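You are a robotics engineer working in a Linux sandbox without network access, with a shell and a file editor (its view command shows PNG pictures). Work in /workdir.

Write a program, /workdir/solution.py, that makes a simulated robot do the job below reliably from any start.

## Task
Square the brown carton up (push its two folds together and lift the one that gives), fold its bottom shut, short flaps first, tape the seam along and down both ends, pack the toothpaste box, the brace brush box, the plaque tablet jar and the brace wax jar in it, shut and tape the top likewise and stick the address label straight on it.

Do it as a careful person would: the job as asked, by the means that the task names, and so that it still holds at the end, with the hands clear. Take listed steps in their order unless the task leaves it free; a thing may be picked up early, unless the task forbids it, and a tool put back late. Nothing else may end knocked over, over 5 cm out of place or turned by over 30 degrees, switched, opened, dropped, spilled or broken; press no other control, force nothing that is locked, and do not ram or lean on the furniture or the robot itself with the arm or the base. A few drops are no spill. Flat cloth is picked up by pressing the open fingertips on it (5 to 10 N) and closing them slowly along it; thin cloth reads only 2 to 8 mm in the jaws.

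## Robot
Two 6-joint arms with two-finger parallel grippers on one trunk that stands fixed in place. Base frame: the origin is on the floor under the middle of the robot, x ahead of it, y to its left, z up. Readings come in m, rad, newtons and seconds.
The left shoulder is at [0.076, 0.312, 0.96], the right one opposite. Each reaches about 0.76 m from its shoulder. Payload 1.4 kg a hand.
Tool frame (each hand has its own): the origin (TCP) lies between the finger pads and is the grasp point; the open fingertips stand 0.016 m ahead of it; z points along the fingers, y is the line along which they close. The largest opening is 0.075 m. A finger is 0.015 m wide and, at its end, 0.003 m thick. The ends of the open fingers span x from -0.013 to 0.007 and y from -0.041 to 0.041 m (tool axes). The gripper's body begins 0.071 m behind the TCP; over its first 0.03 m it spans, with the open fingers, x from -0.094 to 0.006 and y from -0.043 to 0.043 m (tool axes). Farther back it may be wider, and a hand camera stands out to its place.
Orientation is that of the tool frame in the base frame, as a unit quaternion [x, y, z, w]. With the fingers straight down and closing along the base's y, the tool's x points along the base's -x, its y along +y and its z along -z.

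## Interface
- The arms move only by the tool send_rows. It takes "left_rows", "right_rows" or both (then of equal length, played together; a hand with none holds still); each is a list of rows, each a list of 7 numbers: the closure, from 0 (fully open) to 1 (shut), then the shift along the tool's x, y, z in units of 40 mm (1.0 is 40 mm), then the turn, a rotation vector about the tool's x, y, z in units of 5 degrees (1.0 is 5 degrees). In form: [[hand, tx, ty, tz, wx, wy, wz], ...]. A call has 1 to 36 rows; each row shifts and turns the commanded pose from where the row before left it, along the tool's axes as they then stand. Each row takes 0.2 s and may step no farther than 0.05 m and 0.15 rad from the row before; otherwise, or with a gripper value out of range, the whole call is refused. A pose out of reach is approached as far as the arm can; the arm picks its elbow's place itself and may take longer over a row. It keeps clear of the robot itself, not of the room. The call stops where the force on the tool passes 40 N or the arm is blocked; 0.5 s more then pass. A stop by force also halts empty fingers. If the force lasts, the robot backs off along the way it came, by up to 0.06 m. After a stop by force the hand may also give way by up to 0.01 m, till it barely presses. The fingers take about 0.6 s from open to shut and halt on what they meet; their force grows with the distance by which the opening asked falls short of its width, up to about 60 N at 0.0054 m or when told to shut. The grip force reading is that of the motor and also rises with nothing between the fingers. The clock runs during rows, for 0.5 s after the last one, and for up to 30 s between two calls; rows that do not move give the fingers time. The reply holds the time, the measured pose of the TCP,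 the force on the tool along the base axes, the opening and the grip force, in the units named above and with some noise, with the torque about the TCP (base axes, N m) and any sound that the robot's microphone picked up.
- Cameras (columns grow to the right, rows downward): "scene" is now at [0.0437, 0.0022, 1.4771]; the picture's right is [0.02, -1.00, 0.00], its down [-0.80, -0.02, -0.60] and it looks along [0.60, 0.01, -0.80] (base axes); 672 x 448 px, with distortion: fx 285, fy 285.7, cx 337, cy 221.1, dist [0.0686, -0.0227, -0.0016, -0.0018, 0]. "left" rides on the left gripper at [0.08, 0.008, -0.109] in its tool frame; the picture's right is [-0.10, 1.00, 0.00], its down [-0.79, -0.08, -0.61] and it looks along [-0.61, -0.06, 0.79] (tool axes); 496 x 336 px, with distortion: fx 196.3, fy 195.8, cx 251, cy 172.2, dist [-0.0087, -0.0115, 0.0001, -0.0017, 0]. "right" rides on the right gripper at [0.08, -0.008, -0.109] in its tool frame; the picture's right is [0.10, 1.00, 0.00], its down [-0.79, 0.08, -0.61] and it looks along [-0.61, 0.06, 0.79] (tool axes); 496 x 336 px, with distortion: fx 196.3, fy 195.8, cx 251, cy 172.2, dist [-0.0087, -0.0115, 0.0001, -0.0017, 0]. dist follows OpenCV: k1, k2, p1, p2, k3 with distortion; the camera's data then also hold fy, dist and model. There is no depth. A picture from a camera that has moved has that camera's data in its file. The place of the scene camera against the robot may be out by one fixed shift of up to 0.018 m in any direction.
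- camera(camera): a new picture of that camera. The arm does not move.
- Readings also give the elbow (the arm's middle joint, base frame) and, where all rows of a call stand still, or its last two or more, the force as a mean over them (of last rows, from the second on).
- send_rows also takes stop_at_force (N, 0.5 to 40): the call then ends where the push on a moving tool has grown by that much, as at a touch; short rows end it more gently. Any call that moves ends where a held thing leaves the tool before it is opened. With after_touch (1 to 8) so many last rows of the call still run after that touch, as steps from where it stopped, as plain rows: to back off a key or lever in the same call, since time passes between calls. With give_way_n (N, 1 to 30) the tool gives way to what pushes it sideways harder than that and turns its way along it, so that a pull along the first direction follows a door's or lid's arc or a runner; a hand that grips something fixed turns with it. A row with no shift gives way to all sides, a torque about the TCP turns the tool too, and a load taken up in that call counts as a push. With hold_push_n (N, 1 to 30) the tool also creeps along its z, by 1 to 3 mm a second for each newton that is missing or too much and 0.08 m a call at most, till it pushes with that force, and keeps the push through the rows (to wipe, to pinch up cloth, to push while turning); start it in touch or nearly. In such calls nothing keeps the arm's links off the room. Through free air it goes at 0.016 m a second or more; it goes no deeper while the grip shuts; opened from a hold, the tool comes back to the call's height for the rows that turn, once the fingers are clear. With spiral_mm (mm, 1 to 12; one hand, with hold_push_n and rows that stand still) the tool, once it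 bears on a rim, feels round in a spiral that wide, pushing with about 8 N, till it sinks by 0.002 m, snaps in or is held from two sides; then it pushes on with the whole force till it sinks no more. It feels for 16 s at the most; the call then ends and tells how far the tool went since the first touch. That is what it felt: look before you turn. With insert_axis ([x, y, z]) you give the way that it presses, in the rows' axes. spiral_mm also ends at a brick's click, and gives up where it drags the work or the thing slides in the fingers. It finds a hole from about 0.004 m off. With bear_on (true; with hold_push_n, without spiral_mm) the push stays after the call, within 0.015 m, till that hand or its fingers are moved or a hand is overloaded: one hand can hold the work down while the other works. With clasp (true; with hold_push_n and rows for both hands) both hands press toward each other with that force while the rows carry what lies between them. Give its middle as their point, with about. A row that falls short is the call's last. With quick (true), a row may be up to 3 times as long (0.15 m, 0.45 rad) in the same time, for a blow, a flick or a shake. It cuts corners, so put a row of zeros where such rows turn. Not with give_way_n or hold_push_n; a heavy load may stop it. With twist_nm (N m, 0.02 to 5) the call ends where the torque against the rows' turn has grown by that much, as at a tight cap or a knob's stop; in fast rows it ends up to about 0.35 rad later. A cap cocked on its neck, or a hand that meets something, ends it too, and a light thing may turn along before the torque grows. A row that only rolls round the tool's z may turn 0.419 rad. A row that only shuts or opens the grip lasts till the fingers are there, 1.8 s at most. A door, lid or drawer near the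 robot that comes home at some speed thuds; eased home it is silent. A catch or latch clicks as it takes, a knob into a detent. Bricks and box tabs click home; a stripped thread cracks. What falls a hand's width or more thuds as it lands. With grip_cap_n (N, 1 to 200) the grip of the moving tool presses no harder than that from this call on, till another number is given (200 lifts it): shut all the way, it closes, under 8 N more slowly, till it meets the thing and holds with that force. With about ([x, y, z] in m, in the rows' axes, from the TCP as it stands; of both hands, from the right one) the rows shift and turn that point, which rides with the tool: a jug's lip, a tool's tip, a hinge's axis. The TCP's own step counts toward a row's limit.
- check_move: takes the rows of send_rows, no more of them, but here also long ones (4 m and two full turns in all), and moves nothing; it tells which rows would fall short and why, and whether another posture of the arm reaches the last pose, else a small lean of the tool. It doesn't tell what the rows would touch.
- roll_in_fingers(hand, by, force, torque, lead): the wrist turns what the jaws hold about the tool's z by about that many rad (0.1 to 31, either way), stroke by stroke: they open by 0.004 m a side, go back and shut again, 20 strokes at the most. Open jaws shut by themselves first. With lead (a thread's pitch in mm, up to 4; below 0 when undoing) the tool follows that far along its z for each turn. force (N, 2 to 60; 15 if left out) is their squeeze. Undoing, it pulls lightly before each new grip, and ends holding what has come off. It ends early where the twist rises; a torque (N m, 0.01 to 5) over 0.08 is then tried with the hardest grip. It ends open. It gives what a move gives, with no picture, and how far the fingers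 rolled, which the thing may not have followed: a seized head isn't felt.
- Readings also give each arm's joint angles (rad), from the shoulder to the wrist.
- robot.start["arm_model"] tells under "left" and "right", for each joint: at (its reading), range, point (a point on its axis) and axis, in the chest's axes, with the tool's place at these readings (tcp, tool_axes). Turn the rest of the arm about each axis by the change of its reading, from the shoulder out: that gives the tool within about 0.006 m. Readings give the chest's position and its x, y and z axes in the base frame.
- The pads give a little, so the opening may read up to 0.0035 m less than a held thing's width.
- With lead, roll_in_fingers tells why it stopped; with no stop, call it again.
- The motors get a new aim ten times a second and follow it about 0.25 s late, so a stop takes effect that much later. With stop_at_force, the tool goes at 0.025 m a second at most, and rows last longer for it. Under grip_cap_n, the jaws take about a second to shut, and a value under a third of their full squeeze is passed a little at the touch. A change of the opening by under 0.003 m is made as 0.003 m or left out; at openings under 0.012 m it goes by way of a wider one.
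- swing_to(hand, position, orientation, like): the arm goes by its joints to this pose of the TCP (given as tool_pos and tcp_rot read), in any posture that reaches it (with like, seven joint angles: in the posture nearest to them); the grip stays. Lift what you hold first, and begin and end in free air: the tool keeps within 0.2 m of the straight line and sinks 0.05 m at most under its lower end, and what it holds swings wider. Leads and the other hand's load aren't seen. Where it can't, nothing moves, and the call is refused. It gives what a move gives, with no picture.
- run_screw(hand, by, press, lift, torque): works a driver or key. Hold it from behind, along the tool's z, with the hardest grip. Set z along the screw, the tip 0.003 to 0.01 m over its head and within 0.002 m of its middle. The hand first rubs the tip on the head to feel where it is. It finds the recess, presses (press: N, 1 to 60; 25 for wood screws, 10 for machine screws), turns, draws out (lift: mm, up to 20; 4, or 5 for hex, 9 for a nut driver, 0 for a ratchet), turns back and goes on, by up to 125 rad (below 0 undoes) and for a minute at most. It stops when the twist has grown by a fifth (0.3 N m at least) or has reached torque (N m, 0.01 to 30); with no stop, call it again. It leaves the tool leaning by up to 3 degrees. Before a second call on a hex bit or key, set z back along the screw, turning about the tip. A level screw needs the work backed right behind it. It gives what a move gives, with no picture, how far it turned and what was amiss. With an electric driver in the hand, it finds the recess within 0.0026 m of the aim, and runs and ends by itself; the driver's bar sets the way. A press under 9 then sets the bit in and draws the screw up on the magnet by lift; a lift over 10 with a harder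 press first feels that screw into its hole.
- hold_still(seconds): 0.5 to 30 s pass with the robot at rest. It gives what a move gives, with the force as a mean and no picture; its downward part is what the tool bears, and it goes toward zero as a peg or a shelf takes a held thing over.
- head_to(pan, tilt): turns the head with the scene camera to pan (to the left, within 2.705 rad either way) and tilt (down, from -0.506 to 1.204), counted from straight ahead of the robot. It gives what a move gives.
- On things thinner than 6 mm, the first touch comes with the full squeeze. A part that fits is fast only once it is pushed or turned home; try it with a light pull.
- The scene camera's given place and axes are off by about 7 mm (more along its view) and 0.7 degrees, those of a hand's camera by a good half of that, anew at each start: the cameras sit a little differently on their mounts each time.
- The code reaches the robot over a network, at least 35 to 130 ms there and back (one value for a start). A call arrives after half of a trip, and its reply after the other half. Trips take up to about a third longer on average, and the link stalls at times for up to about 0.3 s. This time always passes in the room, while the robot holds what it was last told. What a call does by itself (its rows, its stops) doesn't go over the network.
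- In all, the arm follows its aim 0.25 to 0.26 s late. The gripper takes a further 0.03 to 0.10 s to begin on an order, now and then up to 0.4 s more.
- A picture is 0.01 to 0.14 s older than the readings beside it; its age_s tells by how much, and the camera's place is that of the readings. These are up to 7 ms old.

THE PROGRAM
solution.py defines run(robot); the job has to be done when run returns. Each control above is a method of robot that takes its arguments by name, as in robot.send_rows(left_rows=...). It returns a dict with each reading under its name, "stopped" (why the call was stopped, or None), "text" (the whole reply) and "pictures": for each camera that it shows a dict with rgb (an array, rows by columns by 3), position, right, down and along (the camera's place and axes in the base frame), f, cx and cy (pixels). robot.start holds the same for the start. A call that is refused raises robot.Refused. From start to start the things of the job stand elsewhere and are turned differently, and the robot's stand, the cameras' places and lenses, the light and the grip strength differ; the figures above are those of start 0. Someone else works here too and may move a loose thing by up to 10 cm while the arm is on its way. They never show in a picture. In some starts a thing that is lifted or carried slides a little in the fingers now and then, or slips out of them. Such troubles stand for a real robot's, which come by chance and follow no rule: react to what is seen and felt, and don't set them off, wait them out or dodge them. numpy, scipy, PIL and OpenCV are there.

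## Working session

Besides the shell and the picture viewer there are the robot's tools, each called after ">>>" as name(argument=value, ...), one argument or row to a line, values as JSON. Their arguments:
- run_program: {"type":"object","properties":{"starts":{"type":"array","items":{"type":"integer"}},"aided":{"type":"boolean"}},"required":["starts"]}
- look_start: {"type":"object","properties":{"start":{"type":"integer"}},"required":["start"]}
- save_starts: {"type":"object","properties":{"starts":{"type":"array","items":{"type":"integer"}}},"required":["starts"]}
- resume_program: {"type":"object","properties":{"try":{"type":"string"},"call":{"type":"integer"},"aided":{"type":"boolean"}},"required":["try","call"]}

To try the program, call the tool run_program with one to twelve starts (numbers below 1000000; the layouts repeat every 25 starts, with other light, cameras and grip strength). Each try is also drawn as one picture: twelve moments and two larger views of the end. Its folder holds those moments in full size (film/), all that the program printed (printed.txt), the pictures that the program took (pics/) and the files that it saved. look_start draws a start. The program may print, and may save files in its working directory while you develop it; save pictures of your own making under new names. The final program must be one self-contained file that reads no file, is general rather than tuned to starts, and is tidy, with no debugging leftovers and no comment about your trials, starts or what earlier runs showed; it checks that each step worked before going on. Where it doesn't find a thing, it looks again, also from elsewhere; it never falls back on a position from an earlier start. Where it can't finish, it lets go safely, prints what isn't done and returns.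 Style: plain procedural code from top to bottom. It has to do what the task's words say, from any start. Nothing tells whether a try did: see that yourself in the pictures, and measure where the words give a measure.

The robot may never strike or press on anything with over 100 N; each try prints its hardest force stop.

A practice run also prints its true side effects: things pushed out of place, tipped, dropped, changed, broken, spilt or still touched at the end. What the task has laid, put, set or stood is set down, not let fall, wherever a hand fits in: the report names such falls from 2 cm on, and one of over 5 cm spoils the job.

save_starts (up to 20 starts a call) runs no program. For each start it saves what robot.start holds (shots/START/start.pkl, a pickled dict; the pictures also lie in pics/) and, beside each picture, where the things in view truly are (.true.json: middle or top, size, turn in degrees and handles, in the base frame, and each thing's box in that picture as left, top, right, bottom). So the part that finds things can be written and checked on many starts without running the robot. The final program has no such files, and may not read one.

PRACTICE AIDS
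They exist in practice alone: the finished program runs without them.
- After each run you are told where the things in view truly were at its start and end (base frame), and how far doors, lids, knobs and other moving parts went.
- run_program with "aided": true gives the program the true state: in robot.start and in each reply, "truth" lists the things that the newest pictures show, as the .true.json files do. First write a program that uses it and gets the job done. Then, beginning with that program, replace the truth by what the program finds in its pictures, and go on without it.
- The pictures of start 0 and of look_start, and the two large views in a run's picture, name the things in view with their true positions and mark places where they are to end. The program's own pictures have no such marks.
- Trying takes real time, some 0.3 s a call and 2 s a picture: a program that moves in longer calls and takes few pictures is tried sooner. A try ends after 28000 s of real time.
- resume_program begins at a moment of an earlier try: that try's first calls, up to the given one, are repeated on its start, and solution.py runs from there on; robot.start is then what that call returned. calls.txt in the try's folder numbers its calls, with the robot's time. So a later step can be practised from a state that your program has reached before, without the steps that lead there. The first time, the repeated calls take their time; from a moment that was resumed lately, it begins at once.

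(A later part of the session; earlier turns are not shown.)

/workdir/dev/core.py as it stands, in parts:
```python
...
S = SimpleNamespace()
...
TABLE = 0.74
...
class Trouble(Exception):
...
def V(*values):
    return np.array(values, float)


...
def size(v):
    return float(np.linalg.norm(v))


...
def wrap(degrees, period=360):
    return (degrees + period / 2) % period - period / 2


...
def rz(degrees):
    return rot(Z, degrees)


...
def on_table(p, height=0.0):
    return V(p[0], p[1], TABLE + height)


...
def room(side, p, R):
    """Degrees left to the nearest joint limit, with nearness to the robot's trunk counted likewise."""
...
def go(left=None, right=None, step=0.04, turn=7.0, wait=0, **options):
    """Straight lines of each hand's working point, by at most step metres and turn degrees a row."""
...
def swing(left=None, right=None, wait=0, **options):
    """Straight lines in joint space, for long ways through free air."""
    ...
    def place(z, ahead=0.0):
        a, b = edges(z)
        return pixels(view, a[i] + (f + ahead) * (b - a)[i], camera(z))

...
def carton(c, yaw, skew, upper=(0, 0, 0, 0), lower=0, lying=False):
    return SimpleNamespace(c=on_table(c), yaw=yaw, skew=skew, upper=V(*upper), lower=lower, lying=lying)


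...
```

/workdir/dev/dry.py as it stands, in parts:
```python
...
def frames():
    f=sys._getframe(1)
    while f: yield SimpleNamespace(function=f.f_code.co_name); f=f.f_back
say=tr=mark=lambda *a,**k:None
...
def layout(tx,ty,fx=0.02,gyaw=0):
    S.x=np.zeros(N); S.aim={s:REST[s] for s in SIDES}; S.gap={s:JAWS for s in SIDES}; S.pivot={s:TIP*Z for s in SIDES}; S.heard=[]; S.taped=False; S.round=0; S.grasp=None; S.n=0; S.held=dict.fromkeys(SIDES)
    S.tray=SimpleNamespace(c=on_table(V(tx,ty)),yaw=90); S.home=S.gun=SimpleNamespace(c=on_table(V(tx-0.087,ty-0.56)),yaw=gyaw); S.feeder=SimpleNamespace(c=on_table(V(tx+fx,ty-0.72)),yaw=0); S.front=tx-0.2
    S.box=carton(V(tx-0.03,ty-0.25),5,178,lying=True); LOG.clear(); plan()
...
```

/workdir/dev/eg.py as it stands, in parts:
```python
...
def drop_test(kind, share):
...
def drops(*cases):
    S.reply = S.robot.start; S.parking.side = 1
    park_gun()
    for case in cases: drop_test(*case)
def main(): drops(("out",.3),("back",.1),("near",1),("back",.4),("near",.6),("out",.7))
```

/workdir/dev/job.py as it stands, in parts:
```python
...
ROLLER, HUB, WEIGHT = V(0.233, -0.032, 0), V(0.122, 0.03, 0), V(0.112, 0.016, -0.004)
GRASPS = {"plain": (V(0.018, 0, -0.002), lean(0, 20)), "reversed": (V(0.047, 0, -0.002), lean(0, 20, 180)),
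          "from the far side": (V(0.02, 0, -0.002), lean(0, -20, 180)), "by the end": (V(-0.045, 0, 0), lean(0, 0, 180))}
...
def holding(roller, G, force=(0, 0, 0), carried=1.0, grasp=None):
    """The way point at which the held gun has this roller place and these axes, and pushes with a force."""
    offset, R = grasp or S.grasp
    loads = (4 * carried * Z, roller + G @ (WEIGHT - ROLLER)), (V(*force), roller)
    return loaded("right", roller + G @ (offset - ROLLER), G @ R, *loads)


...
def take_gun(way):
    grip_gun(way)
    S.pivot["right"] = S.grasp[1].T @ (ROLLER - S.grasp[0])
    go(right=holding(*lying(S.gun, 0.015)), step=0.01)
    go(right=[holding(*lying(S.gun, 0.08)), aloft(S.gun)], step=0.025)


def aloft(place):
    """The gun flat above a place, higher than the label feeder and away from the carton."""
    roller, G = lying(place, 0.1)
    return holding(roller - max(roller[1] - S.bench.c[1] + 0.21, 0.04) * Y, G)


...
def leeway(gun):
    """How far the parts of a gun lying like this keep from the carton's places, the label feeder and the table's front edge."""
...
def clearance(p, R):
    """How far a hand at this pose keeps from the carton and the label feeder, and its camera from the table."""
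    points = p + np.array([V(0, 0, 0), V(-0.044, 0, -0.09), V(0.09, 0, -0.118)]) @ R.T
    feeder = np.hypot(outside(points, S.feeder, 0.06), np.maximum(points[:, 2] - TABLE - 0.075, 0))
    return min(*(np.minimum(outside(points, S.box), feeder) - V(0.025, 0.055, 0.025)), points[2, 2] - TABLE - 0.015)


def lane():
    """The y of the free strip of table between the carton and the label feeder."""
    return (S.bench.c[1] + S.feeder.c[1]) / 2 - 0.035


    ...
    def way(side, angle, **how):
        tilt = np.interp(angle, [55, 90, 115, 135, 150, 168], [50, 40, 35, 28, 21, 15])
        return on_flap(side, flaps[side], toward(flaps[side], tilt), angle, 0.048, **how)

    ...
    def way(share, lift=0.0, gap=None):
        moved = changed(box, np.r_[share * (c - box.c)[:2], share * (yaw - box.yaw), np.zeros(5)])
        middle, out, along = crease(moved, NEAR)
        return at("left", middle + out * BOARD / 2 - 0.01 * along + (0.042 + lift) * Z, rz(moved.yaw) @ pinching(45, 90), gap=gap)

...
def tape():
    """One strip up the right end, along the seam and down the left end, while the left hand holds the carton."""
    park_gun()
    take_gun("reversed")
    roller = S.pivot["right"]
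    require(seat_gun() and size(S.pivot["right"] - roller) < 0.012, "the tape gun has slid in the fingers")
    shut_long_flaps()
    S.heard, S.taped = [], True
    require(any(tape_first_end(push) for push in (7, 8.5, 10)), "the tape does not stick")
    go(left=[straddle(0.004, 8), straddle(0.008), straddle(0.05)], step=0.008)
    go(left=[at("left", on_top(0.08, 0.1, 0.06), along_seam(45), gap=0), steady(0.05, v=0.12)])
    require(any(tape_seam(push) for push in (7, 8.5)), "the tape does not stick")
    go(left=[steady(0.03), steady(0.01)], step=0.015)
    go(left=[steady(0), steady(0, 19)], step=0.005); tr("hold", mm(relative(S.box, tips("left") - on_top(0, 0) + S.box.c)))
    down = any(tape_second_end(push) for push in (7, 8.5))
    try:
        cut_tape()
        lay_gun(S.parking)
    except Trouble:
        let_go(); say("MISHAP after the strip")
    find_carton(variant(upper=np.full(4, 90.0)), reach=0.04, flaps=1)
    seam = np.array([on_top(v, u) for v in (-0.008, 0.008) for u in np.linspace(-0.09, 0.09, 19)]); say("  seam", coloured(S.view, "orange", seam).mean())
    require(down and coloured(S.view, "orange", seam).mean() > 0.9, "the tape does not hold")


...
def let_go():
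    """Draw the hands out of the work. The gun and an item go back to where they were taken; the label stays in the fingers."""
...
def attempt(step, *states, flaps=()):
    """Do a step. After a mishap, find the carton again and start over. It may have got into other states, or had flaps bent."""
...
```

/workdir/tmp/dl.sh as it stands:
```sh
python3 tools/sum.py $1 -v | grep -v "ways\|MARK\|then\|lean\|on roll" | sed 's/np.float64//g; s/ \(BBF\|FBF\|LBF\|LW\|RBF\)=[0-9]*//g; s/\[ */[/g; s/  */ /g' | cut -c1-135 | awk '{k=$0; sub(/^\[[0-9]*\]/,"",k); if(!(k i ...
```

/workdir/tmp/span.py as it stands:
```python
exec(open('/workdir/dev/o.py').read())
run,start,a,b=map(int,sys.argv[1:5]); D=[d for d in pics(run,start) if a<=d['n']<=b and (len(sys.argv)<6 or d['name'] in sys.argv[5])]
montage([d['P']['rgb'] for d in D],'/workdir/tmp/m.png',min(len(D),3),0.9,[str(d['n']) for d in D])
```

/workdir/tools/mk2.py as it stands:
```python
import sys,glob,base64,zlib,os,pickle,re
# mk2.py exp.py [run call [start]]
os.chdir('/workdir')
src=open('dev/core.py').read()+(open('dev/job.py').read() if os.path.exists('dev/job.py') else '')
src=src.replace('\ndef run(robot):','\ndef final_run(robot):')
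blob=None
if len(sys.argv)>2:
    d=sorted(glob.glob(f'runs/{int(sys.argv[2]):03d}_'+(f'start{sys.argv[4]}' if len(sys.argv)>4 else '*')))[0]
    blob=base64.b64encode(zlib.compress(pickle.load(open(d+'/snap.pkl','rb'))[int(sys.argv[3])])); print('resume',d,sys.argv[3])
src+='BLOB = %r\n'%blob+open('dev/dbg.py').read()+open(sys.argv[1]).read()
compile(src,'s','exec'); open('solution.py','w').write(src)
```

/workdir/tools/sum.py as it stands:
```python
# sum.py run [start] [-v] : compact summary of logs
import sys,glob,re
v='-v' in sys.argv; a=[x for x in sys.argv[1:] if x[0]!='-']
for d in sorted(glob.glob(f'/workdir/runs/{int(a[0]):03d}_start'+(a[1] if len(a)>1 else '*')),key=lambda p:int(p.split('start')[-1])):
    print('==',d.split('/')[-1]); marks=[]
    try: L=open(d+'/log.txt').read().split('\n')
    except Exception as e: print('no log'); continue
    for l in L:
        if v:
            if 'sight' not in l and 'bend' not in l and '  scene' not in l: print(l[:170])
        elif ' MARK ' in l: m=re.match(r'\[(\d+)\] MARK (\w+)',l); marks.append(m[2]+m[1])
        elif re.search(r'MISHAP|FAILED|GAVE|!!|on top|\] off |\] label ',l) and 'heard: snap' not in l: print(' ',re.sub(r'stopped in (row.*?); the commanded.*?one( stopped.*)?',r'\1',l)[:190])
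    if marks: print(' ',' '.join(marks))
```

```bash
cd /workdir && cat > tmp/e.py <<'E'
import sys; sys.path.insert(0,'tools'); from ed import Ed
e=Ed('job')
e('''    go(right=holding(*lying(S.gun, 0.015)), step=0.01)
    go(right=[holding(*lying(S.gun, 0.08)), aloft(S.gun)], step=0.025)

''','''    go(right=holding(*lying(S.gun, 0.015)), step=0.01)

''')
e('''def lay_gun(place):
    swing(right=aloft(place))
    go(right=[holding(*lying(place, lift)) for lift in (0.08, 0.012)], step=0.03)
    go(right=holding(*lying(place, -0.002), carried=0), step=0.005)
''','''def lift_gun():
    go(right=[holding(*lying(S.gun, 0.08)), aloft(S.gun)], step=0.025)


def lay_gun(place, low=False):
    if not low:
        swing(right=aloft(place))
    go(right=[holding(*lying(place, lift)) for lift in (0.08, 0.012)[low:]], step=0.03)
    go(right=holding(*lying(place, -0.002), carried=0), step=0.005)
''')
e('''def parking_place():''','''def move_gun(way, place):
    """Carry the gun to a place: low over the table, unless something is in the way."""
    def stop(share):
        yaw = S.gun.yaw + share * wrap(place.yaw - S.gun.yaw)
        return SimpleNamespace(c=(1 - share) * hub(S.gun) + share * hub(place) - rz(yaw) @ HUB, yaw=yaw, side=1)

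    take_gun(way)
    stops = [stop(share) for share in np.linspace(0, 1, 7)]
    path = [holding(*lying(gun, 0.025)) for gun in stops]
    low = bool(min(leeway(gun)[[0, 2]].min() for gun in stops) > -0.01 and min(room("right", *p) for p in path) > 0); say("  low", low)
    if low:
        go(right=path, step=0.02, turn=5)
    else:
        lift_gun()
    lay_gun(place, low)


def parking_place():''')
e('''def lying(gun, lift=0.0):''','''def hub(gun):
    return gun.c + rz(gun.yaw) @ HUB


def lying(gun, lift=0.0):''')
e('''way = size(gun.c + rz(gun.yaw) @ HUB - S.gun.c)''','''way = size(hub(gun) - S.gun.c)''')
e('''(gun.c + rz(gun.yaw) @ HUB)[1] < S.box.c[1] - 0.15''','''hub(gun)[1] < S.box.c[1] - 0.15''')
e('''                take_gun(ways[0])
                lay_gun(S.parking)
''','''                move_gun(ways[0], S.parking)
''')
e('''    take_gun("plain")
    lay_gun(S.home)
''','''    move_gun("plain", S.home)
''')
e('''(S.gun.c + rz(S.gun.yaw) @ HUB)[0]''','''hub(S.gun)[0]''')
e('''        take_gun("plain")
        lay_gun(SimpleNamespace(c=on_table(V(S.gun.c[0] + max(behind, 0), min(S.gun.c[1], S.spot[1] - 0.335))), yaw=0, side=1))''',
'''        move_gun("plain", SimpleNamespace(c=on_table(V(S.gun.c[0] + max(behind, 0), min(S.gun.c[1], S.spot[1] - 0.335))), yaw=0, side=1))''')
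e('''    take_gun("reversed")
    roller = S.pivot["right"]
''','''    take_gun("reversed")
    lift_gun()
    roller = S.pivot["right"]
''')
e('''max(S.front + 0.1, 0.4) - start[0]''','''max(S.front + 0.13, 0.4) - start[0]''')
E
python3 tmp/e.py; grep -n "hub\b" dev/job.py | cut -c1-140; sed -i 's/take_gun("reversed")$/take_gun("reversed"); lift_gun()/' dev/drop.py
cat > tmp/t.py <<'E'
exec(open('/workdir/dev/dry.py').read())
for tx,ty in ((.41,.24),(.46,.19),(.51,.24),(.56,.24),(.56,.34)):
    layout(tx,ty); S.box=carton(S.bench.c,54,90); row=[]
    for yaw in range(-180,180,20):
        c=V(max(S.front+.13,.4),lane(),TABLE)-rz(yaw)@WEIGHT; S.gun=SimpleNamespace(c=on_table(c),yaw=yaw,side=1)
        def fits(way):
            poses = [holding(*lying(place, lift), grasp=GRASPS[way]) for place in (S.gun, S.parking) for lift in (0, 0.1)]
            return clearance(*poses[0]) > 0 and min(room("right", *p) for p in poses) > -2
        free = leeway(S.gun)[2] > -0.045 and hub(S.gun)[1] < S.box.c[1] - 0.15
        row.append(f"{yaw}:"+''.join(w[0] for w in list(GRASPS)[:3] if fits(w))+'!'*(not free))
    print(tx,ty,' '.join(row))
E
python3 tmp/t.py
```

```text
202:    hub = [HUB + V(0.025 * cos(a), 0.025 * sin(a), 0.055) for a in range(0, 360, 45)]
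204:    head = [(rim, "orange", 1), (rim, "red", 0.5), (hub, "red", 0.25)]
264:def hub(gun):
358:        return SimpleNamespace(c=(1 - share) * hub(S.gun) + share * hub(place) - rz(yaw) @ HUB, yaw=yaw, side=1)
378:                way = size(hub(gun) - S.gun.c)
484:        free = leeway(gun)[2] > -0.045 and hub(gun)[1] < S.box.c[1] - 0.15
541:    behind = S.spot[0] + 0.13 - hub(S.gun)[0]
895:    """Learn from the outlines of its red hub and handle how the gun sits between the pads. Tells whether they were seen."""
0.41 0.24 -180:f -160:f -140:f -120:f -100:rf -80:prf -60:prf -40:pr -20:p 0:p 20:p 40:pr 60:pf 80:pf! 100:pf! 120:f 140:f 160:f
0.46 0.19 -180:f -160:f -140:rf -120:f -100:rf -80:prf -60:prf -40:p -20:p 0:p 20:p 40:pr 60:prf 80:pf 100:f! 120:f! 140:f 160:f
0.51 0.24 -180:f -160:f -140:f -120:f -100:f -80:rf -60:prf -40:pr -20:p 0:p 20:p 40:p 60:prf 80:pf 100:pf! 120:f! 140:f 160:f
0.56 0.24 -180:f -160:f -140:f -120:f -100: -80:f -60:prf -40:p -20:p 0:p 20:p 40:p 60:prf 80:pf 100:pf! 120:f! 140:f 160:f
0.56 0.34 -180:f -160:f -140:f -120: -100: -80: -60:rf -40:pr -20:p 0:p 20:p 40:p 60:pr 80:pf 100:! 120:f! 140:f! 160:f
```

```bash
cd /workdir && sed -i '202s/    hub = /    core = /; 204s/(hub, "red"/(core, "red"/' dev/job.py && (cat dev/drop.py; echo 'def main(): drops(("out",.3),("back",.1),("near",1),("back",.4),("near",.6),("out",.7))') > dev/eg.py && python3 tools/mk2.py dev/eg.py 110 204 21
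```

```text
resume runs/110_start21 204
```

>>> resume_program(
  try="110_start21",
  call=204,
  aided=true,
)

```text
start 21: the program ran to its end; ended at 406 s after 8 calls; force stops 0; side effects: none; picture: runs/120_start21/film.png
truly, at the start (base frame, m): brown carton middle [0.479, -0.009, 0.742], turned -76.0 degrees; toothpaste box middle [0.607, 0.251, 0.759], turned -89.0 degrees; brown carton inside top [0.436, -0.02, 0.813], turned -76.0 degrees; brace brush box middle [0.524, 0.25, 0.755], turned -89.0 degrees; plaque tablet jar middle [0.428, 0.288, 0.764], turned -89.0 degrees; brace wax jar middle [0.43, 0.21, 0.76], turned -89.0 degrees; address label middle [0.476, -0.485, 0.815], turned -92.0 degrees; folded teal t-shirt middle [0.494, 0.482, 0.792], turned -90.0 degrees; folded teal t-shirt middle [0.495, 0.483, 0.771], turned -89.0 degrees; brown carton back bottom flap middle [0.43, -0.166, 0.751], turned to 0.0 degrees (shut 90.0, open 0.0); folded teal t-shirt middle [0.499, 0.476, 0.75], turned -91.0 degrees; brown carton front bottom flap middle [0.395, -0.031, 0.742], turned to 0.0 degrees (shut 90.0, open 0.0); brown carton left bottom flap middle [0.392, -0.001, 0.748], turned to 0.0 degrees (shut 90.0, open 0.0); brown carton back wall middle [0.513, -0.145, 0.751], turned to 178.0 degrees (shut 90.0, open 0.0); brown carton left wall middle [0.471, 0.02, 0.748], turned to 2.0 degrees (shut 90.0, open 0.0); brown carton back top flap middle [0.597, -0.124, 0.751], turned to 0.0 degrees (shut 90.0, open 0.0)
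truly, at the end (base frame, m): brown carton middle [0.43, -0.057, 0.861], turned -34.0 degrees; toothpaste box middle [0.607, 0.251, 0.759], turned -89.0 degrees; brace brush box middle [0.524, 0.25, 0.755], turned -89.0 degrees; plaque tablet jar middle [0.428, 0.288, 0.764], turned -89.0 degrees; brace wax jar middle [0.43, 0.21, 0.76], turned -89.0 degrees; address label middle [0.476, -0.485, 0.815], turned -92.0 degrees; red tape gun middle [0.386, -0.352, 0.769], turned 53.0 degrees; label feeder middle [0.507, -0.486, 0.777], turned -92.0 degrees; folded teal t-shirt middle [0.494, 0.482, 0.792], turned -90.0 degrees; folded teal t-shirt middle [0.495, 0.483, 0.771], turned -89.0 degrees; folded teal t-shirt middle [0.499, 0.476, 0.75], turned -91.0 degrees; brown carton front top flap middle [0.43, -0.058, 0.775], turned to -1.0 degrees (shut 90.0, open 0.0); brown carton front bottom flap middle [0.446, -0.034, 0.934], turned to 53.2 degrees (shut 90.0, open 0.0); brown carton right bottom flap middle [0.529, -0.036, 0.907], turned to 91.4 degrees (shut 90.0, open 0.0); white goods tray middle [0.509, 0.249, 0.745], turned -89.0 degrees; brown carton left bottom flap middle [0.418, 0.036, 0.907], turned to 91.3 degrees (shut 90.0, open 0.0)
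truly, parts that move: brown carton back bottom flap turns from 90 (shut) to 0 (open) degrees: 0 at the start, 0 to 0 on the way, 0 at the end; brown carton front bottom flap turns from 90 (shut) to 0 (open) degrees: 0 at the start, 0 to 53.2 on the way, 53.2 at the end; brown carton left bottom flap turns from 90 (shut) to 0 (open) degrees: 0 at the start, 0 to 91.3 on the way, 91.3 at the end; brown carton back wall turns from 90 (shut) to 0 (open) degrees: 178 at the start, 178 to 178 on the way, 178 at the end; brown carton left wall turns from 90 (shut) to 0 (open) degrees: 2 at the start, 2 to 87.2 on the way, 87.2 at the end; brown carton back top flap turns from 90 (shut) to 0 (open) degrees: 0 at the start, 0 to 0 on the way, 0 at the end; brown carton front top flap turns from 90 (shut) to 0 (open) degrees: -1 at the start, -1 to -1 on the way, -1 at the end; brown carton right wall turns from 90 (shut) to 0 (open) degrees: 87.2 at the start, 87.2 to 87.2 on the way, 87.2 at the end
[212] FAILED Trouble('a move was cut short (stopped in row 5 (right hand): the held thing left the tool; the commanded pose is now the measured one)') ['main:2070', 'drops:2069', 'drop_test:2052', 'lift_gun:882', 'go:302', 'travel:293', 'play:274']
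```

```bash
cd /workdir && bash tmp/dl.sh 120 | grep -v "raised\|hangs\|turned \|low \[\|laid\|gun scene" | tail -70
```

```text
== 120_start21
[212] !! stopped in row 5 (right hand): the held thing left the tool; the commanded pose is now the measured one stopped in row 5 (righ
[212] FAILED Trouble('a move was cut short (stopped in row 5 (right hand): the held thing left the tool; the commanded pose is now the 
```

```bash
cd /workdir && python3 - <<'E'
s=open('dev/drop.py').read()
s=s.replace('''    for case in cases: drop_test(*case)''','''    for case in cases:
        for _ in range(3):
            try: drop_test(*case); break
            except Trouble as t: say("NATURAL", t, frames(t)); let_go(); attempt(park_gun)''')
open('dev/drop.py','w').write(s)
E
(cat dev/drop.py; echo 'def main(): drops(("out",.3),("back",.1),("near",1),("back",.4),("near",.6),("out",.7))') > dev/eg.py && python3 tools/mk2.py dev/eg.py 110 204 21
```

```text
resume runs/110_start21 204
```

>>> resume_program(
  try="110_start21",
  call=204,
  aided=true,
)

```text
start 21: the program ran to its end; ended at 2691 s after 1133 calls; force stops 0; side effects: none; picture: runs/121_start21/film.png
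truly, at the start (base frame, m): brown carton middle [0.479, -0.009, 0.742], turned -76.0 degrees; toothpaste box middle [0.607, 0.251, 0.759], turned -89.0 degrees; brown carton inside top [0.436, -0.02, 0.813], turned -76.0 degrees; brace brush box middle [0.524, 0.25, 0.755], turned -89.0 degrees; plaque tablet jar middle [0.428, 0.288, 0.764], turned -89.0 degrees; brace wax jar middle [0.43, 0.21, 0.76], turned -89.0 degrees; address label middle [0.476, -0.485, 0.815], turned -92.0 degrees; folded teal t-shirt middle [0.494, 0.482, 0.792], turned -90.0 degrees; folded teal t-shirt middle [0.495, 0.483, 0.771], turned -89.0 degrees; brown carton back bottom flap middle [0.43, -0.166, 0.751], turned to 0.0 degrees (shut 90.0, open 0.0); folded teal t-shirt middle [0.499, 0.476, 0.75], turned -91.0 degrees; brown carton front bottom flap middle [0.395, -0.031, 0.742], turned to 0.0 degrees (shut 90.0, open 0.0); brown carton left bottom flap middle [0.392, -0.001, 0.748], turned to 0.0 degrees (shut 90.0, open 0.0); brown carton back wall middle [0.513, -0.145, 0.751], turned to 178.0 degrees (shut 90.0, open 0.0); brown carton left wall middle [0.471, 0.02, 0.748], turned to 2.0 degrees (shut 90.0, open 0.0); brown carton back top flap middle [0.597, -0.124, 0.751], turned to 0.0 degrees (shut 90.0, open 0.0)
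truly, at the end (base frame, m): brown carton middle [0.375, -0.014, 0.861], turned -33.0 degrees; toothpaste box middle [0.607, 0.251, 0.759], turned -89.0 degrees; brace brush box middle [0.524, 0.25, 0.755], turned -89.0 degrees; plaque tablet jar middle [0.428, 0.288, 0.764], turned -89.0 degrees; brace wax jar middle [0.43, 0.21, 0.76], turned -89.0 degrees; address label middle [0.475, -0.486, 0.815], turned -92.0 degrees; folded teal t-shirt middle [0.494, 0.482, 0.792], turned -90.0 degrees; folded teal t-shirt middle [0.495, 0.483, 0.771], turned -89.0 degrees; folded teal t-shirt middle [0.499, 0.476, 0.75], turned -91.0 degrees; label feeder middle [0.507, -0.487, 0.777], turned -92.0 degrees; brown carton left wall middle [0.331, 0.1, 0.861], turned to 87.2 degrees (shut 90.0, open 0.0); brown carton left bottom flap middle [0.36, 0.079, 0.907], turned to 91.3 degrees (shut 90.0, open 0.0); white goods tray middle [0.509, 0.249, 0.745], turned -89.0 degrees; brown carton left top flap middle [0.331, 0.1, 0.779], turned to 0.1 degrees (shut 90.0, open 0.0); brown carton back bottom flap middle [0.443, 0.081, 0.936], turned to 48.5 degrees (shut 90.0, open 0.0); brown carton back wall middle [0.458, 0.104, 0.861], turned to 92.8 degrees (shut 90.0, open 0.0)
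truly, parts that move: brown carton back bottom flap turns from 90 (shut) to 0 (open) degrees: 0 at the start, 0 to 48.8 on the way, 48.5 at the end; brown carton front bottom flap turns from 90 (shut) to 0 (open) degrees: 0 at the start, 0 to 53.2 on the way, 52.9 at the end; brown carton left bottom flap turns from 90 (shut) to 0 (open) degrees: 0 at the start, 0 to 91.3 on the way, 91.3 at the end; brown carton back wall turns from 90 (shut) to 0 (open) degrees: 178 at the start, 92.8 to 178 on the way, 92.8 at the end; brown carton left wall turns from 90 (shut) to 0 (open) degrees: 2 at the start, 2 to 87.2 on the way, 87.2 at the end; brown carton back top flap turns from 90 (shut) to 0 (open) degrees: 0 at the start, 0 to 1 on the way, 1 at the end; brown carton front top flap turns from 90 (shut) to 0 (open) degrees: -1 at the start, -1 to -0.9 on the way, -0.9 at the end; brown carton right wall turns from 90 (shut) to 0 (open) degrees: 87.2 at the start, 87.2 to 87.2 on the way, 87.2 at the end
[1337] FAILED Trouble('the tape gun cannot be fetched') ['main:2073', 'drops:2072', 'attempt:1900', 'park_gun:1053']
```

```bash
cd /workdir && bash tmp/dl.sh 121 | grep -v "raised\|hangs\|turned \|low \[\|laid\|gun scene" | tail -70
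```

```text
[810] toppled [596 -159 871] 0.0 36 [680 -272 802] 108.0 90 [0.74, 0.865] [709 -361 820] [0 1 1] [0 -1 -1] |[375 -14 861] -33 90
[814] topple [586 -195 795] [-0.1 -0.99 -0. ] -0.155 -0.179
[815] !! right hand out of reach, approached as far as the arm can: row 14 (row 14: joint 4 at its end (1 is at the shoulder); short by
[819] toppled [573 -242 865] 0.0 36 [680 -272 802] 108.0 90 [0.74, 0.865] [709 -361 820] [0 -1 0] [1 0 1] |[375 -14 861] -33 90
[835] toppled [572 -240 865] 0.0 41 [680 -272 802] 108.0 90 [0.74, 0.865] [709 -361 820] [1 0 0] [1 0 0] |[375 -14 861] -33 90
[839] topple [586 -198 795] [-0.1 -0.99 -0. ] -0.161 -0.181
[843] toppled [572 -244 865] 0.0 41 [680 -272 802] 108.0 90 [0.74, 0.865] [709 -361 820] [0 0 0] [-1 0 -1] |[375 -14 861] -33 90
[851] toppled [570 -238 864] 0.0 41 [680 -272 802] 108.0 90 [0.74, 0.865] [709 -361 820] [0 0 0] [1 0 1] |[375 -14 861] -33 90
[859] toppled [571 -238 865] 0.0 41 [680 -272 802] 108.0 90 [0.74, 0.865] [709 -361 820] [0 0 1] [1 0 0] |[375 -14 861] -33 90
[867] toppled [603 -175 867] 0.0 41 [680 -272 802] 108.0 90 [0.74, 0.865] [709 -361 820] [0 0 0] [-1 0 0] |[375 -14 861] -33 90
[875] toppled [570 -238 866] 0.0 41 [680 -272 802] 108.0 90 [0.74, 0.865] [709 -361 820] [0 0 0] [2 1 0] |[375 -14 861] -33 90
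[883] toppled [570 -241 867] 0.0 41 [680 -272 802] 108.0 90 [0.74, 0.865] [709 -361 820] [0 0 -1] [0 0 -1] |[375 -14 861] -33 90
[891] toppled [601 -175 865] 0.0 41 [680 -272 802] 108.0 90 [0.74, 0.865] [709 -361 820] [0 0 1] [2 0 0] |[375 -14 861] -33 90
[899] toppled [602 -174 867] 0.0 41 [680 -272 802] 108.0 90 [0.74, 0.865] [709 -361 820] [0 0 0] [-3 0 0] |[375 -14 861] -33 90
[907] toppled [569 -235 867] 0.0 41 [680 -272 802] 108.0 90 [0.74, 0.865] [709 -361 820] [0 0 0] [2 0 -1] |[375 -14 861] -33 90
[915] toppled [567 -236 867] 0.0 41 [680 -272 802] 108.0 90 [0.74, 0.865] [709 -361 820] [-1 0 -1] [1 1 0] |[375 -14 861] -33 90
[923] toppled [600 -173 867] 0.0 40 [680 -272 802] 108.0 90 [0.74, 0.865] [709 -361 820] [-1 0 -1] [0 0 -1] |[375 -14 861] -33 90
[927] NATURAL the tape gun cannot be fetched drops:2071 drop_test:2064 park_gun:1053
[932] toppled [600 -172 868] 0.0 41 [680 -272 802] 108.0 90 [0.74, 0.865] [709 -361 820] [0 0 0] [0 -1 0] |[375 -14 861] -33 90
[940] toppled [600 -172 868] 0.0 41 [680 -272 802] 108.0 90 [0.74, 0.865] [709 -361 820] [0 0 0] [-4 -1 0] |[375 -14 861] -33 90
[948] toppled [601 -172 871] 0.0 41 [680 -272 802] 108.0 90 [0.74, 0.865] [709 -361 820] [0 0 -1] [-1 0 -1] |[375 -14 861] -33 90
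[956] toppled [568 -238 868] 0.0 41 [680 -272 802] 108.0 90 [0.74, 0.865] [709 -361 820] [0 0 0] [1 0 0] |[375 -14 861] -33 90
[964] toppled [601 -170 871] 0.0 40 [680 -272 802] 108.0 90 [0.74, 0.865] [709 -361 820] [0 0 -1] [2 0 0] |[375 -14 861] -33 90
[972] toppled [601 -171 872] 0.0 41 [680 -272 802] 108.0 90 [0.74, 0.865] [709 -361 820] [0 0 0] [-2 0 0] |[375 -14 861] -33 90
[980] toppled [602 -170 872] 0.0 41 [680 -272 802] 108.0 90 [0.74, 0.865] [709 -361 820] [-1 0 0] [-2 -1 0] |[375 -14 861] -33 90
[988] toppled [570 -237 871] 0.0 41 [680 -272 802] 108.0 90 [0.74, 0.865] [709 -361 820] [0 1 1] [1 -1 0] |[375 -14 861] -33 90
[996] toppled [601 -170 870] 0.0 41 [680 -272 802] 108.0 90 [0.74, 0.865] [709 -361 820] [1 0 1] [0 0 1] |[375 -14 861] -33 90
[1004] toppled [602 -170 873] 0.0 41 [680 -272 802] 108.0 90 [0.74, 0.865] [709 -361 820] [1 1 1] [-2 0 0] |[375 -14 861] -33 90
[1012] toppled [600 -169 871] 0.0 41 [680 -272 802] 108.0 90 [0.74, 0.865] [709 -361 820] [1 0 0] [-1 0 1] |[375 -14 861] -33 90
[1020] toppled [602 -169 873] 0.0 41 [680 -272 802] 108.0 90 [0.74, 0.865] [709 -361 820] [0 -1 1] [1 0 0] |[375 -14 861] -33 90
[1036] toppled [602 -168 874] 0.0 40 [680 -272 802] 108.0 90 [0.74, 0.865] [709 -361 820] [0 0 1] [-2 1 0] |[375 -14 861] -33 90
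[1044] toppled [601 -169 873] 0.0 41 [680 -272 802] 108.0 90 [0.74, 0.865] [709 -361 820] [0 0 0] [-1 0 -1] |[375 -14 861] -33 90
[1052] toppled [602 -169 874] 0.0 41 [680 -272 802] 108.0 90 [0.74, 0.865] [709 -361 820] [1 0 0] [-1 1 0] |[375 -14 861] -33 90
[1060] toppled [602 -168 874] 0.0 40 [680 -272 802] 108.0 90 [0.74, 0.865] [709 -361 820] [-1 0 -1] [-2 0 -1] |[375 -14 861] -33 90
[1068] toppled [570 -234 873] 0.0 41 [680 -272 802] 108.0 90 [0.74, 0.865] [709 -361 820] [0 -1 0] [0 0 0] |[375 -14 861] -33 90
[1076] toppled [602 -167 875] 0.0 41 [680 -272 802] 108.0 90 [0.74, 0.865] [709 -361 820] [0 0 0] [-4 -2 0] |[375 -14 861] -33 90
[1084] toppled [603 -166 878] 0.0 41 [680 -272 802] 108.0 90 [0.74, 0.865] [709 -361 820] [1 0 0] [2 0 0] |[375 -14 861] -33 90
[1092] toppled [569 -228 875] 0.0 40 [680 -272 802] 108.0 90 [0.74, 0.865] [709 -361 820] [0 0 0] [1 1 0] |[375 -14 861] -33 90
[1100] toppled [600 -166 875] 0.0 41 [680 -272 802] 108.0 90 [0.74, 0.865] [709 -361 820] [0 0 -1] [0 0 0] |[375 -14 861] -33 90
[1108] toppled [601 -166 876] 0.0 41 [680 -272 802] 108.0 90 [0.74, 0.865] [709 -361 820] [0 0 0] [-1 1 -1] |[375 -14 861] -33 90
[1116] toppled [602 -165 878] 0.0 41 [680 -272 802] 108.0 90 [0.74, 0.865] [709 -361 820] [-1 0 1] [2 0 0] |[375 -14 861] -33 90
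[1124] toppled [602 -165 878] 0.0 41 [680 -272 802] 108.0 90 [0.74, 0.865] [709 -361 820] [0 0 1] [-2 0 0] |[375 -14 861] -33 90
[1140] toppled [601 -165 878] 0.0 35 [680 -272 802] 108.0 90 [0.74, 0.865] [709 -361 820] [0 0 0] [-2 1 0] |[375 -14 861] -33 90
[1148] toppled [601 -165 878] 0.0 36 [680 -272 802] 108.0 90 [0.74, 0.865] [709 -361 820] [-1 0 0] [-3 -1 0] |[375 -14 861] -33 90
[1156] toppled [603 -166 880] 0.0 36 [680 -272 802] 108.0 90 [0.74, 0.865] [709 -361 820] [0 0 0] [-4 -1 0] |[375 -14 861] -33 90
[1164] toppled [603 -162 881] 0.0 36 [680 -272 802] 108.0 90 [0.74, 0.865] [709 -361 820] [0 0 0] [-1 0 0] |[375 -14 861] -33 90
[1172] toppled [603 -163 882] 0.0 36 [680 -272 802] 108.0 90 [0.74, 0.865] [709 -361 820] [0 0 0] [-2 0 0] |[375 -14 861] -33 90
[1180] toppled [604 -164 882] 0.0 36 [680 -272 802] 108.0 90 [0.74, 0.865] [709 -361 820] [-1 0 0] [-1 0 0] |[375 -14 861] -33 90
[1188] toppled [603 -162 883] 0.0 35 [680 -272 802] 108.0 90 [0.74, 0.865] [709 -361 820] [0 0 0] [-3 -1 -1] |[375 -14 861] -33 90
[1196] toppled [603 -162 883] 0.0 36 [680 -272 802] 108.0 90 [0.74, 0.865] [709 -361 820] [0 1 0] [-5 -2 -1] |[375 -14 861] -33 90
[1204] toppled [603 -162 885] 0.0 36 [680 -272 802] 108.0 90 [0.74, 0.865] [709 -361 820] [0 1 0] [-2 -1 0] |[375 -14 861] -33 90
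[1212] toppled [603 -162 884] 0.0 36 [680 -272 802] 108.0 90 [0.74, 0.865] [709 -361 820] [0 0 0] [0 0 -1] |[375 -14 861] -33 90
[1220] toppled [603 -161 882] 0.0 36 [680 -272 802] 108.0 90 [0.74, 0.865] [709 -361 820] [0 0 0] [-2 0 0] |[375 -14 861] -33 90
[1228] toppled [602 -160 881] 0.0 36 [680 -272 802] 108.0 90 [0.74, 0.865] [709 -361 820] [1 0 0] [-4 -1 -1] |[375 -14 861] -33 90
[1244] toppled [604 -160 883] 0.0 41 [680 -272 802] 108.0 90 [0.74, 0.865] [709 -361 820] [0 0 0] [-4 -1 -1] |[375 -14 861] -33 90
[1245] !! right hand out of reach, approached as far as the arm can: row 3 (row 3: the arm can't take that pose from this posture; shor
[1253] toppled [599 -175 849] 0.0 41 [680 -272 802] 108.0 90 [0.74, 0.865] [709 -361 820] [0 -1 0] [-2 -1 -2] |[375 -14 861] -33 90
[1261] toppled [599 -174 849] 0.0 41 [680 -272 802] 108.0 90 [0.74, 0.865] [709 -361 820] [0 0 0] [2 0 0] |[375 -14 861] -33 90
[1269] toppled [600 -174 852] 0.0 41 [680 -272 802] 108.0 90 [0.74, 0.865] [709 -361 820] [0 0 0] [-3 0 0] |[375 -14 861] -33 90
[1277] toppled [600 -174 850] 0.0 41 [680 -272 802] 108.0 90 [0.74, 0.865] [709 -361 820] [0 0 0] [-2 0 0] |[375 -14 861] -33 90
[1281] topple [600 -203 795] [0.05 1. 0. ] -0.209 -0.206
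[1285] toppled [587 -164 858] 0.0 40 [680 -272 802] 108.0 90 [0.74, 0.865] [709 -361 820] [0 -1 0] [-1 0 0] |[375 -14 861] -33 90
[1293] toppled [588 -164 858] 0.0 41 [680 -272 802] 108.0 90 [0.74, 0.865] [709 -361 820] [0 0 0] [-2 0 1] |[375 -14 861] -33 90
[1301] toppled [600 -175 855] 0.0 41 [680 -272 802] 108.0 90 [0.74, 0.865] [709 -361 820] [0 0 0] [1 1 -1] |[375 -14 861] -33 90
[1309] toppled [588 -164 859] 0.0 41 [680 -272 802] 108.0 90 [0.74, 0.865] [709 -361 820] [-1 0 0] [-1 0 0] |[375 -14 861] -33 90
[1317] toppled [600 -174 856] 0.0 40 [680 -272 802] 108.0 90 [0.74, 0.865] [709 -361 820] [1 0 1] [0 0 -1] |[375 -14 861] -33 90
[1325] toppled [601 -175 858] 0.0 41 [680 -272 802] 108.0 90 [0.74, 0.865] [709 -361 820] [0 0 0] [0 0 0] |[375 -14 861] -33 90
[1333] toppled [602 -173 860] 0.0 40 [680 -272 802] 108.0 90 [0.74, 0.865] [709 -361 820] [0 -1 -1] [-1 -1 0] |[375 -14 861] -33 90
[1337] FAILED Trouble('the tape gun cannot be fetched') ['main:2073', 'drops:2072', 'attempt:1900', 'park_gun:1053']
```

```bash
cd /workdir && bash tmp/dl.sh 121 | grep -v "raised\|hangs\|turned \|low \[\|laid\|gun scene\|low True" | awk -F'[][]' '$2<730' | cut -c1-115 | tail -60; python3 tmp/span.py 121 21 1333 1337
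```

```text
== 121_start21
[218] DROPPED out 0.3 [505 -334 798] 102.0 25 [0.706, 0.89] [538 -416 832] |[430 -57 861] -34 90
[221] gun right (array([533, -388]), -120, -1, 0) [(1.38), (1.5), (1.12), 0]
[227] low False
[236] PARKED [398 -344 769] 54.0 0 [0.74, 0.798] [357 -430 769] |[430 -57 861] -34 90
[256] DROPPED back 0.1 [527 -233 789] 134.0 90 [0.676, 0.903] [592 -300 772] |[430 -57 861] -34 90
[257] topple [500 -208 795] [-0.74 -0.67 0. ] -0.043 -0.01
[261] toppled [463 -240 865] 0.0 41 [439 -329 767] 172.0 175 [0.726, 0.808] [529 -360 761] [0 -1 0] [0 0 0] |[430 -
[267] gun right (array([549, -379]), -30, -1, 0) [(0.88), (1.25), (1.0), 0]
[317] PARKED [382 -337 769] 53.0 0 [0.74, 0.798] [340 -423 769] |[430 -57 861] -34 90
[332] !! heard: thud
[337] DROPPED near 1 [581 -206 942] 122.0 90 [0.788, 1.096] [567 -197 1036] |[375 -14 861] -33 90
[338] draw [615 -385 797] [0 104 0] 15
[346] drawn [-10 108 -1] [0 -1 0] [3 -3 11] |[375 -14 861] -33 90
[350] draw [613 -339 797] [-134 41 0] 35
[358] drawn [-144 46 0] [0 0 0] [4 0 11] |[375 -14 861] -33 90
[364] gun right (array([553, -395]), -138, -1, 0) [(0.88), (1.25), (1.0), 0]
[414] PARKED [389 -336 769] 53.0 0 [0.74, 0.798] [346 -422 769] |[375 -14 861] -33 90
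[434] DROPPED back 0.4 [541 -289 789] 135.0 90 [0.676, 0.903] [607 -355 772] |[375 -14 861] -33 90
[435] topple [520 -264 795] [-0.74 -0.67 0. ] -0.038 -0.028
[439] toppled [478 -289 864] 0.0 40 [471 -383 768] -175.0 177 [0.73, 0.805] [566 -393 763] [0 0 0] [2 0 0] |[375 -1
[472] !! stopped in row 14 (right hand): the held thing left the tool; the commanded pose is now the measured one s
[472] MISHAP a move was cut short (stopped in row 14 (right hand): the held thing left the tool; the commanded pose
[497] PARKED [381 -341 769] 53.0 0 [0.74, 0.798] [339 -426 769] |[375 -14 861] -33 90
[517] DROPPED near 0.6 [534 -159 936] 147.0 90 [0.781, 1.09] [521 -150 1029] |[375 -14 861] -33 90
[518] topple [754 -204 795] [-0.5 -0.87 0. ] -0.431 -0.395
[522] toppled [719 -228 855] 0.0 41 [741 -269 817] -180.0 90 [0.694, 0.94] [817 -268 873] [0 -1 0] [0 1 1] |[375 -1
[526] topple [675 -254 795] [-0. 1. -0.] -0.207 -0.227
[530] toppled [662 -218 858] 0.0 41 [723 -265 817] 110.0 90 [0.694, 0.94] [749 -337 873] [0 0 0] [1 0 -1] |[375 -14
[534] topple [708 -245 795] [-0.99 0.16 0. ] -0.422 -0.043
[538] toppled [651 -238 857] 0.0 41 [680 -272 802] 108.0 90 [0.74, 0.865] [709 -361 820] [0 1 0] [2 0 0] |[375 -14 
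[542] topple [586 -193 795] [-0.1 -0.99 -0. ] -0.148 -0.178
[546] toppled [575 -240 864] 0.0 41 [680 -272 802] 108.0 90 [0.74, 0.865] [709 -361 820] [0 0 0] [0 0 0] |[375 -14 
[554] toppled [574 -239 864] 0.0 41 [680 -272 802] 108.0 90 [0.74, 0.865] [709 -361 820] [0 0 1] [0 0 0] |[375 -14 
[558] topple [584 -193 795] [-0.1 -0.99 -0. ] -0.145 -0.175
[562] toppled [572 -237 864] 0.0 41 [680 -272 802] 108.0 90 [0.74, 0.865] [709 -361 820] [0 0 0] [2 0 -1] |[375 -14
[570] toppled [573 -236 864] 0.0 41 [680 -272 802] 108.0 90 [0.74, 0.865] [709 -361 820] [-1 -1 0] [2 0 0] |[375 -1
[578] toppled [573 -237 865] 0.0 40 [680 -272 802] 108.0 90 [0.74, 0.865] [709 -361 820] [0 0 0] [1 -1 0] |[375 -14
[586] toppled [572 -236 866] 0.0 41 [680 -272 802] 108.0 90 [0.74, 0.865] [709 -361 820] [0 -1 0] [2 0 0] |[375 -14
[594] toppled [572 -236 866] 0.0 41 [680 -272 802] 108.0 90 [0.74, 0.865] [709 -361 820] [-1 -1 1] [1 0 0] |[375 -1
[602] toppled [572 -235 865] 0.0 40 [680 -272 802] 108.0 90 [0.74, 0.865] [709 -361 820] [0 -1 0] [2 0 0] |[375 -14
[610] toppled [573 -235 865] 0.0 40 [680 -272 802] 108.0 90 [0.74, 0.865] [709 -361 820] [0 0 0] [2 1 0] |[375 -14 
[613] MISHAP the tape gun cannot be fetched park_gun:1053
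[626] toppled [570 -233 866] 0.0 33 [680 -272 802] 108.0 90 [0.74, 0.865] [709 -361 820] [-1 0 1] [3 0 0] |[375 -14
[634] toppled [571 -234 867] 0.0 34 [680 -272 802] 108.0 90 [0.74, 0.865] [709 -361 820] [0 0 -1] [2 0 0] |[375 -14
[642] toppled [572 -232 867] 0.0 34 [680 -272 802] 108.0 90 [0.74, 0.865] [709 -361 820] [-1 0 0] [0 1 -1] |[375 -1
[650] toppled [571 -231 866] 0.0 34 [680 -272 802] 108.0 90 [0.74, 0.865] [709 -361 820] [0 0 0] [0 1 0] |[375 -14 
[658] toppled [570 -231 868] 0.0 34 [680 -272 802] 108.0 90 [0.74, 0.865] [709 -361 820] [0 0 0] [1 0 0] |[375 -14 
[666] toppled [570 -230 866] 0.0 34 [680 -272 802] 108.0 90 [0.74, 0.865] [709 -361 820] [-1 0 1] [-1 0 0] |[375 -1
[674] toppled [569 -230 866] 0.0 33 [680 -272 802] 108.0 90 [0.74, 0.865] [709 -361 820] [0 1 -1] [1 1 -1] |[375 -1
[682] toppled [571 -229 867] 0.0 34 [680 -272 802] 108.0 90 [0.74, 0.865] [709 -361 820] [-1 0 1] [0 1 -1] |[375 -1
[690] toppled [571 -228 867] 0.0 34 [680 -272 802] 108.0 90 [0.74, 0.865] [709 -361 820] [0 0 0] [-1 0 0] |[375 -14
[698] toppled [570 -228 866] 0.0 34 [680 -272 802] 108.0 90 [0.74, 0.865] [709 -361 820] [0 0 0] [2 0 0] |[375 -14 
[706] toppled [572 -228 867] 0.0 34 [680 -272 802] 108.0 90 [0.74, 0.865] [709 -361 820] [0 0 1] [0 0 1] |[375 -14 
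[714] toppled [571 -227 867] 0.0 33 [680 -272 802] 108.0 90 [0.74, 0.865] [709 -361 820] [-1 0 0] [1 0 0] |[375 -14
```

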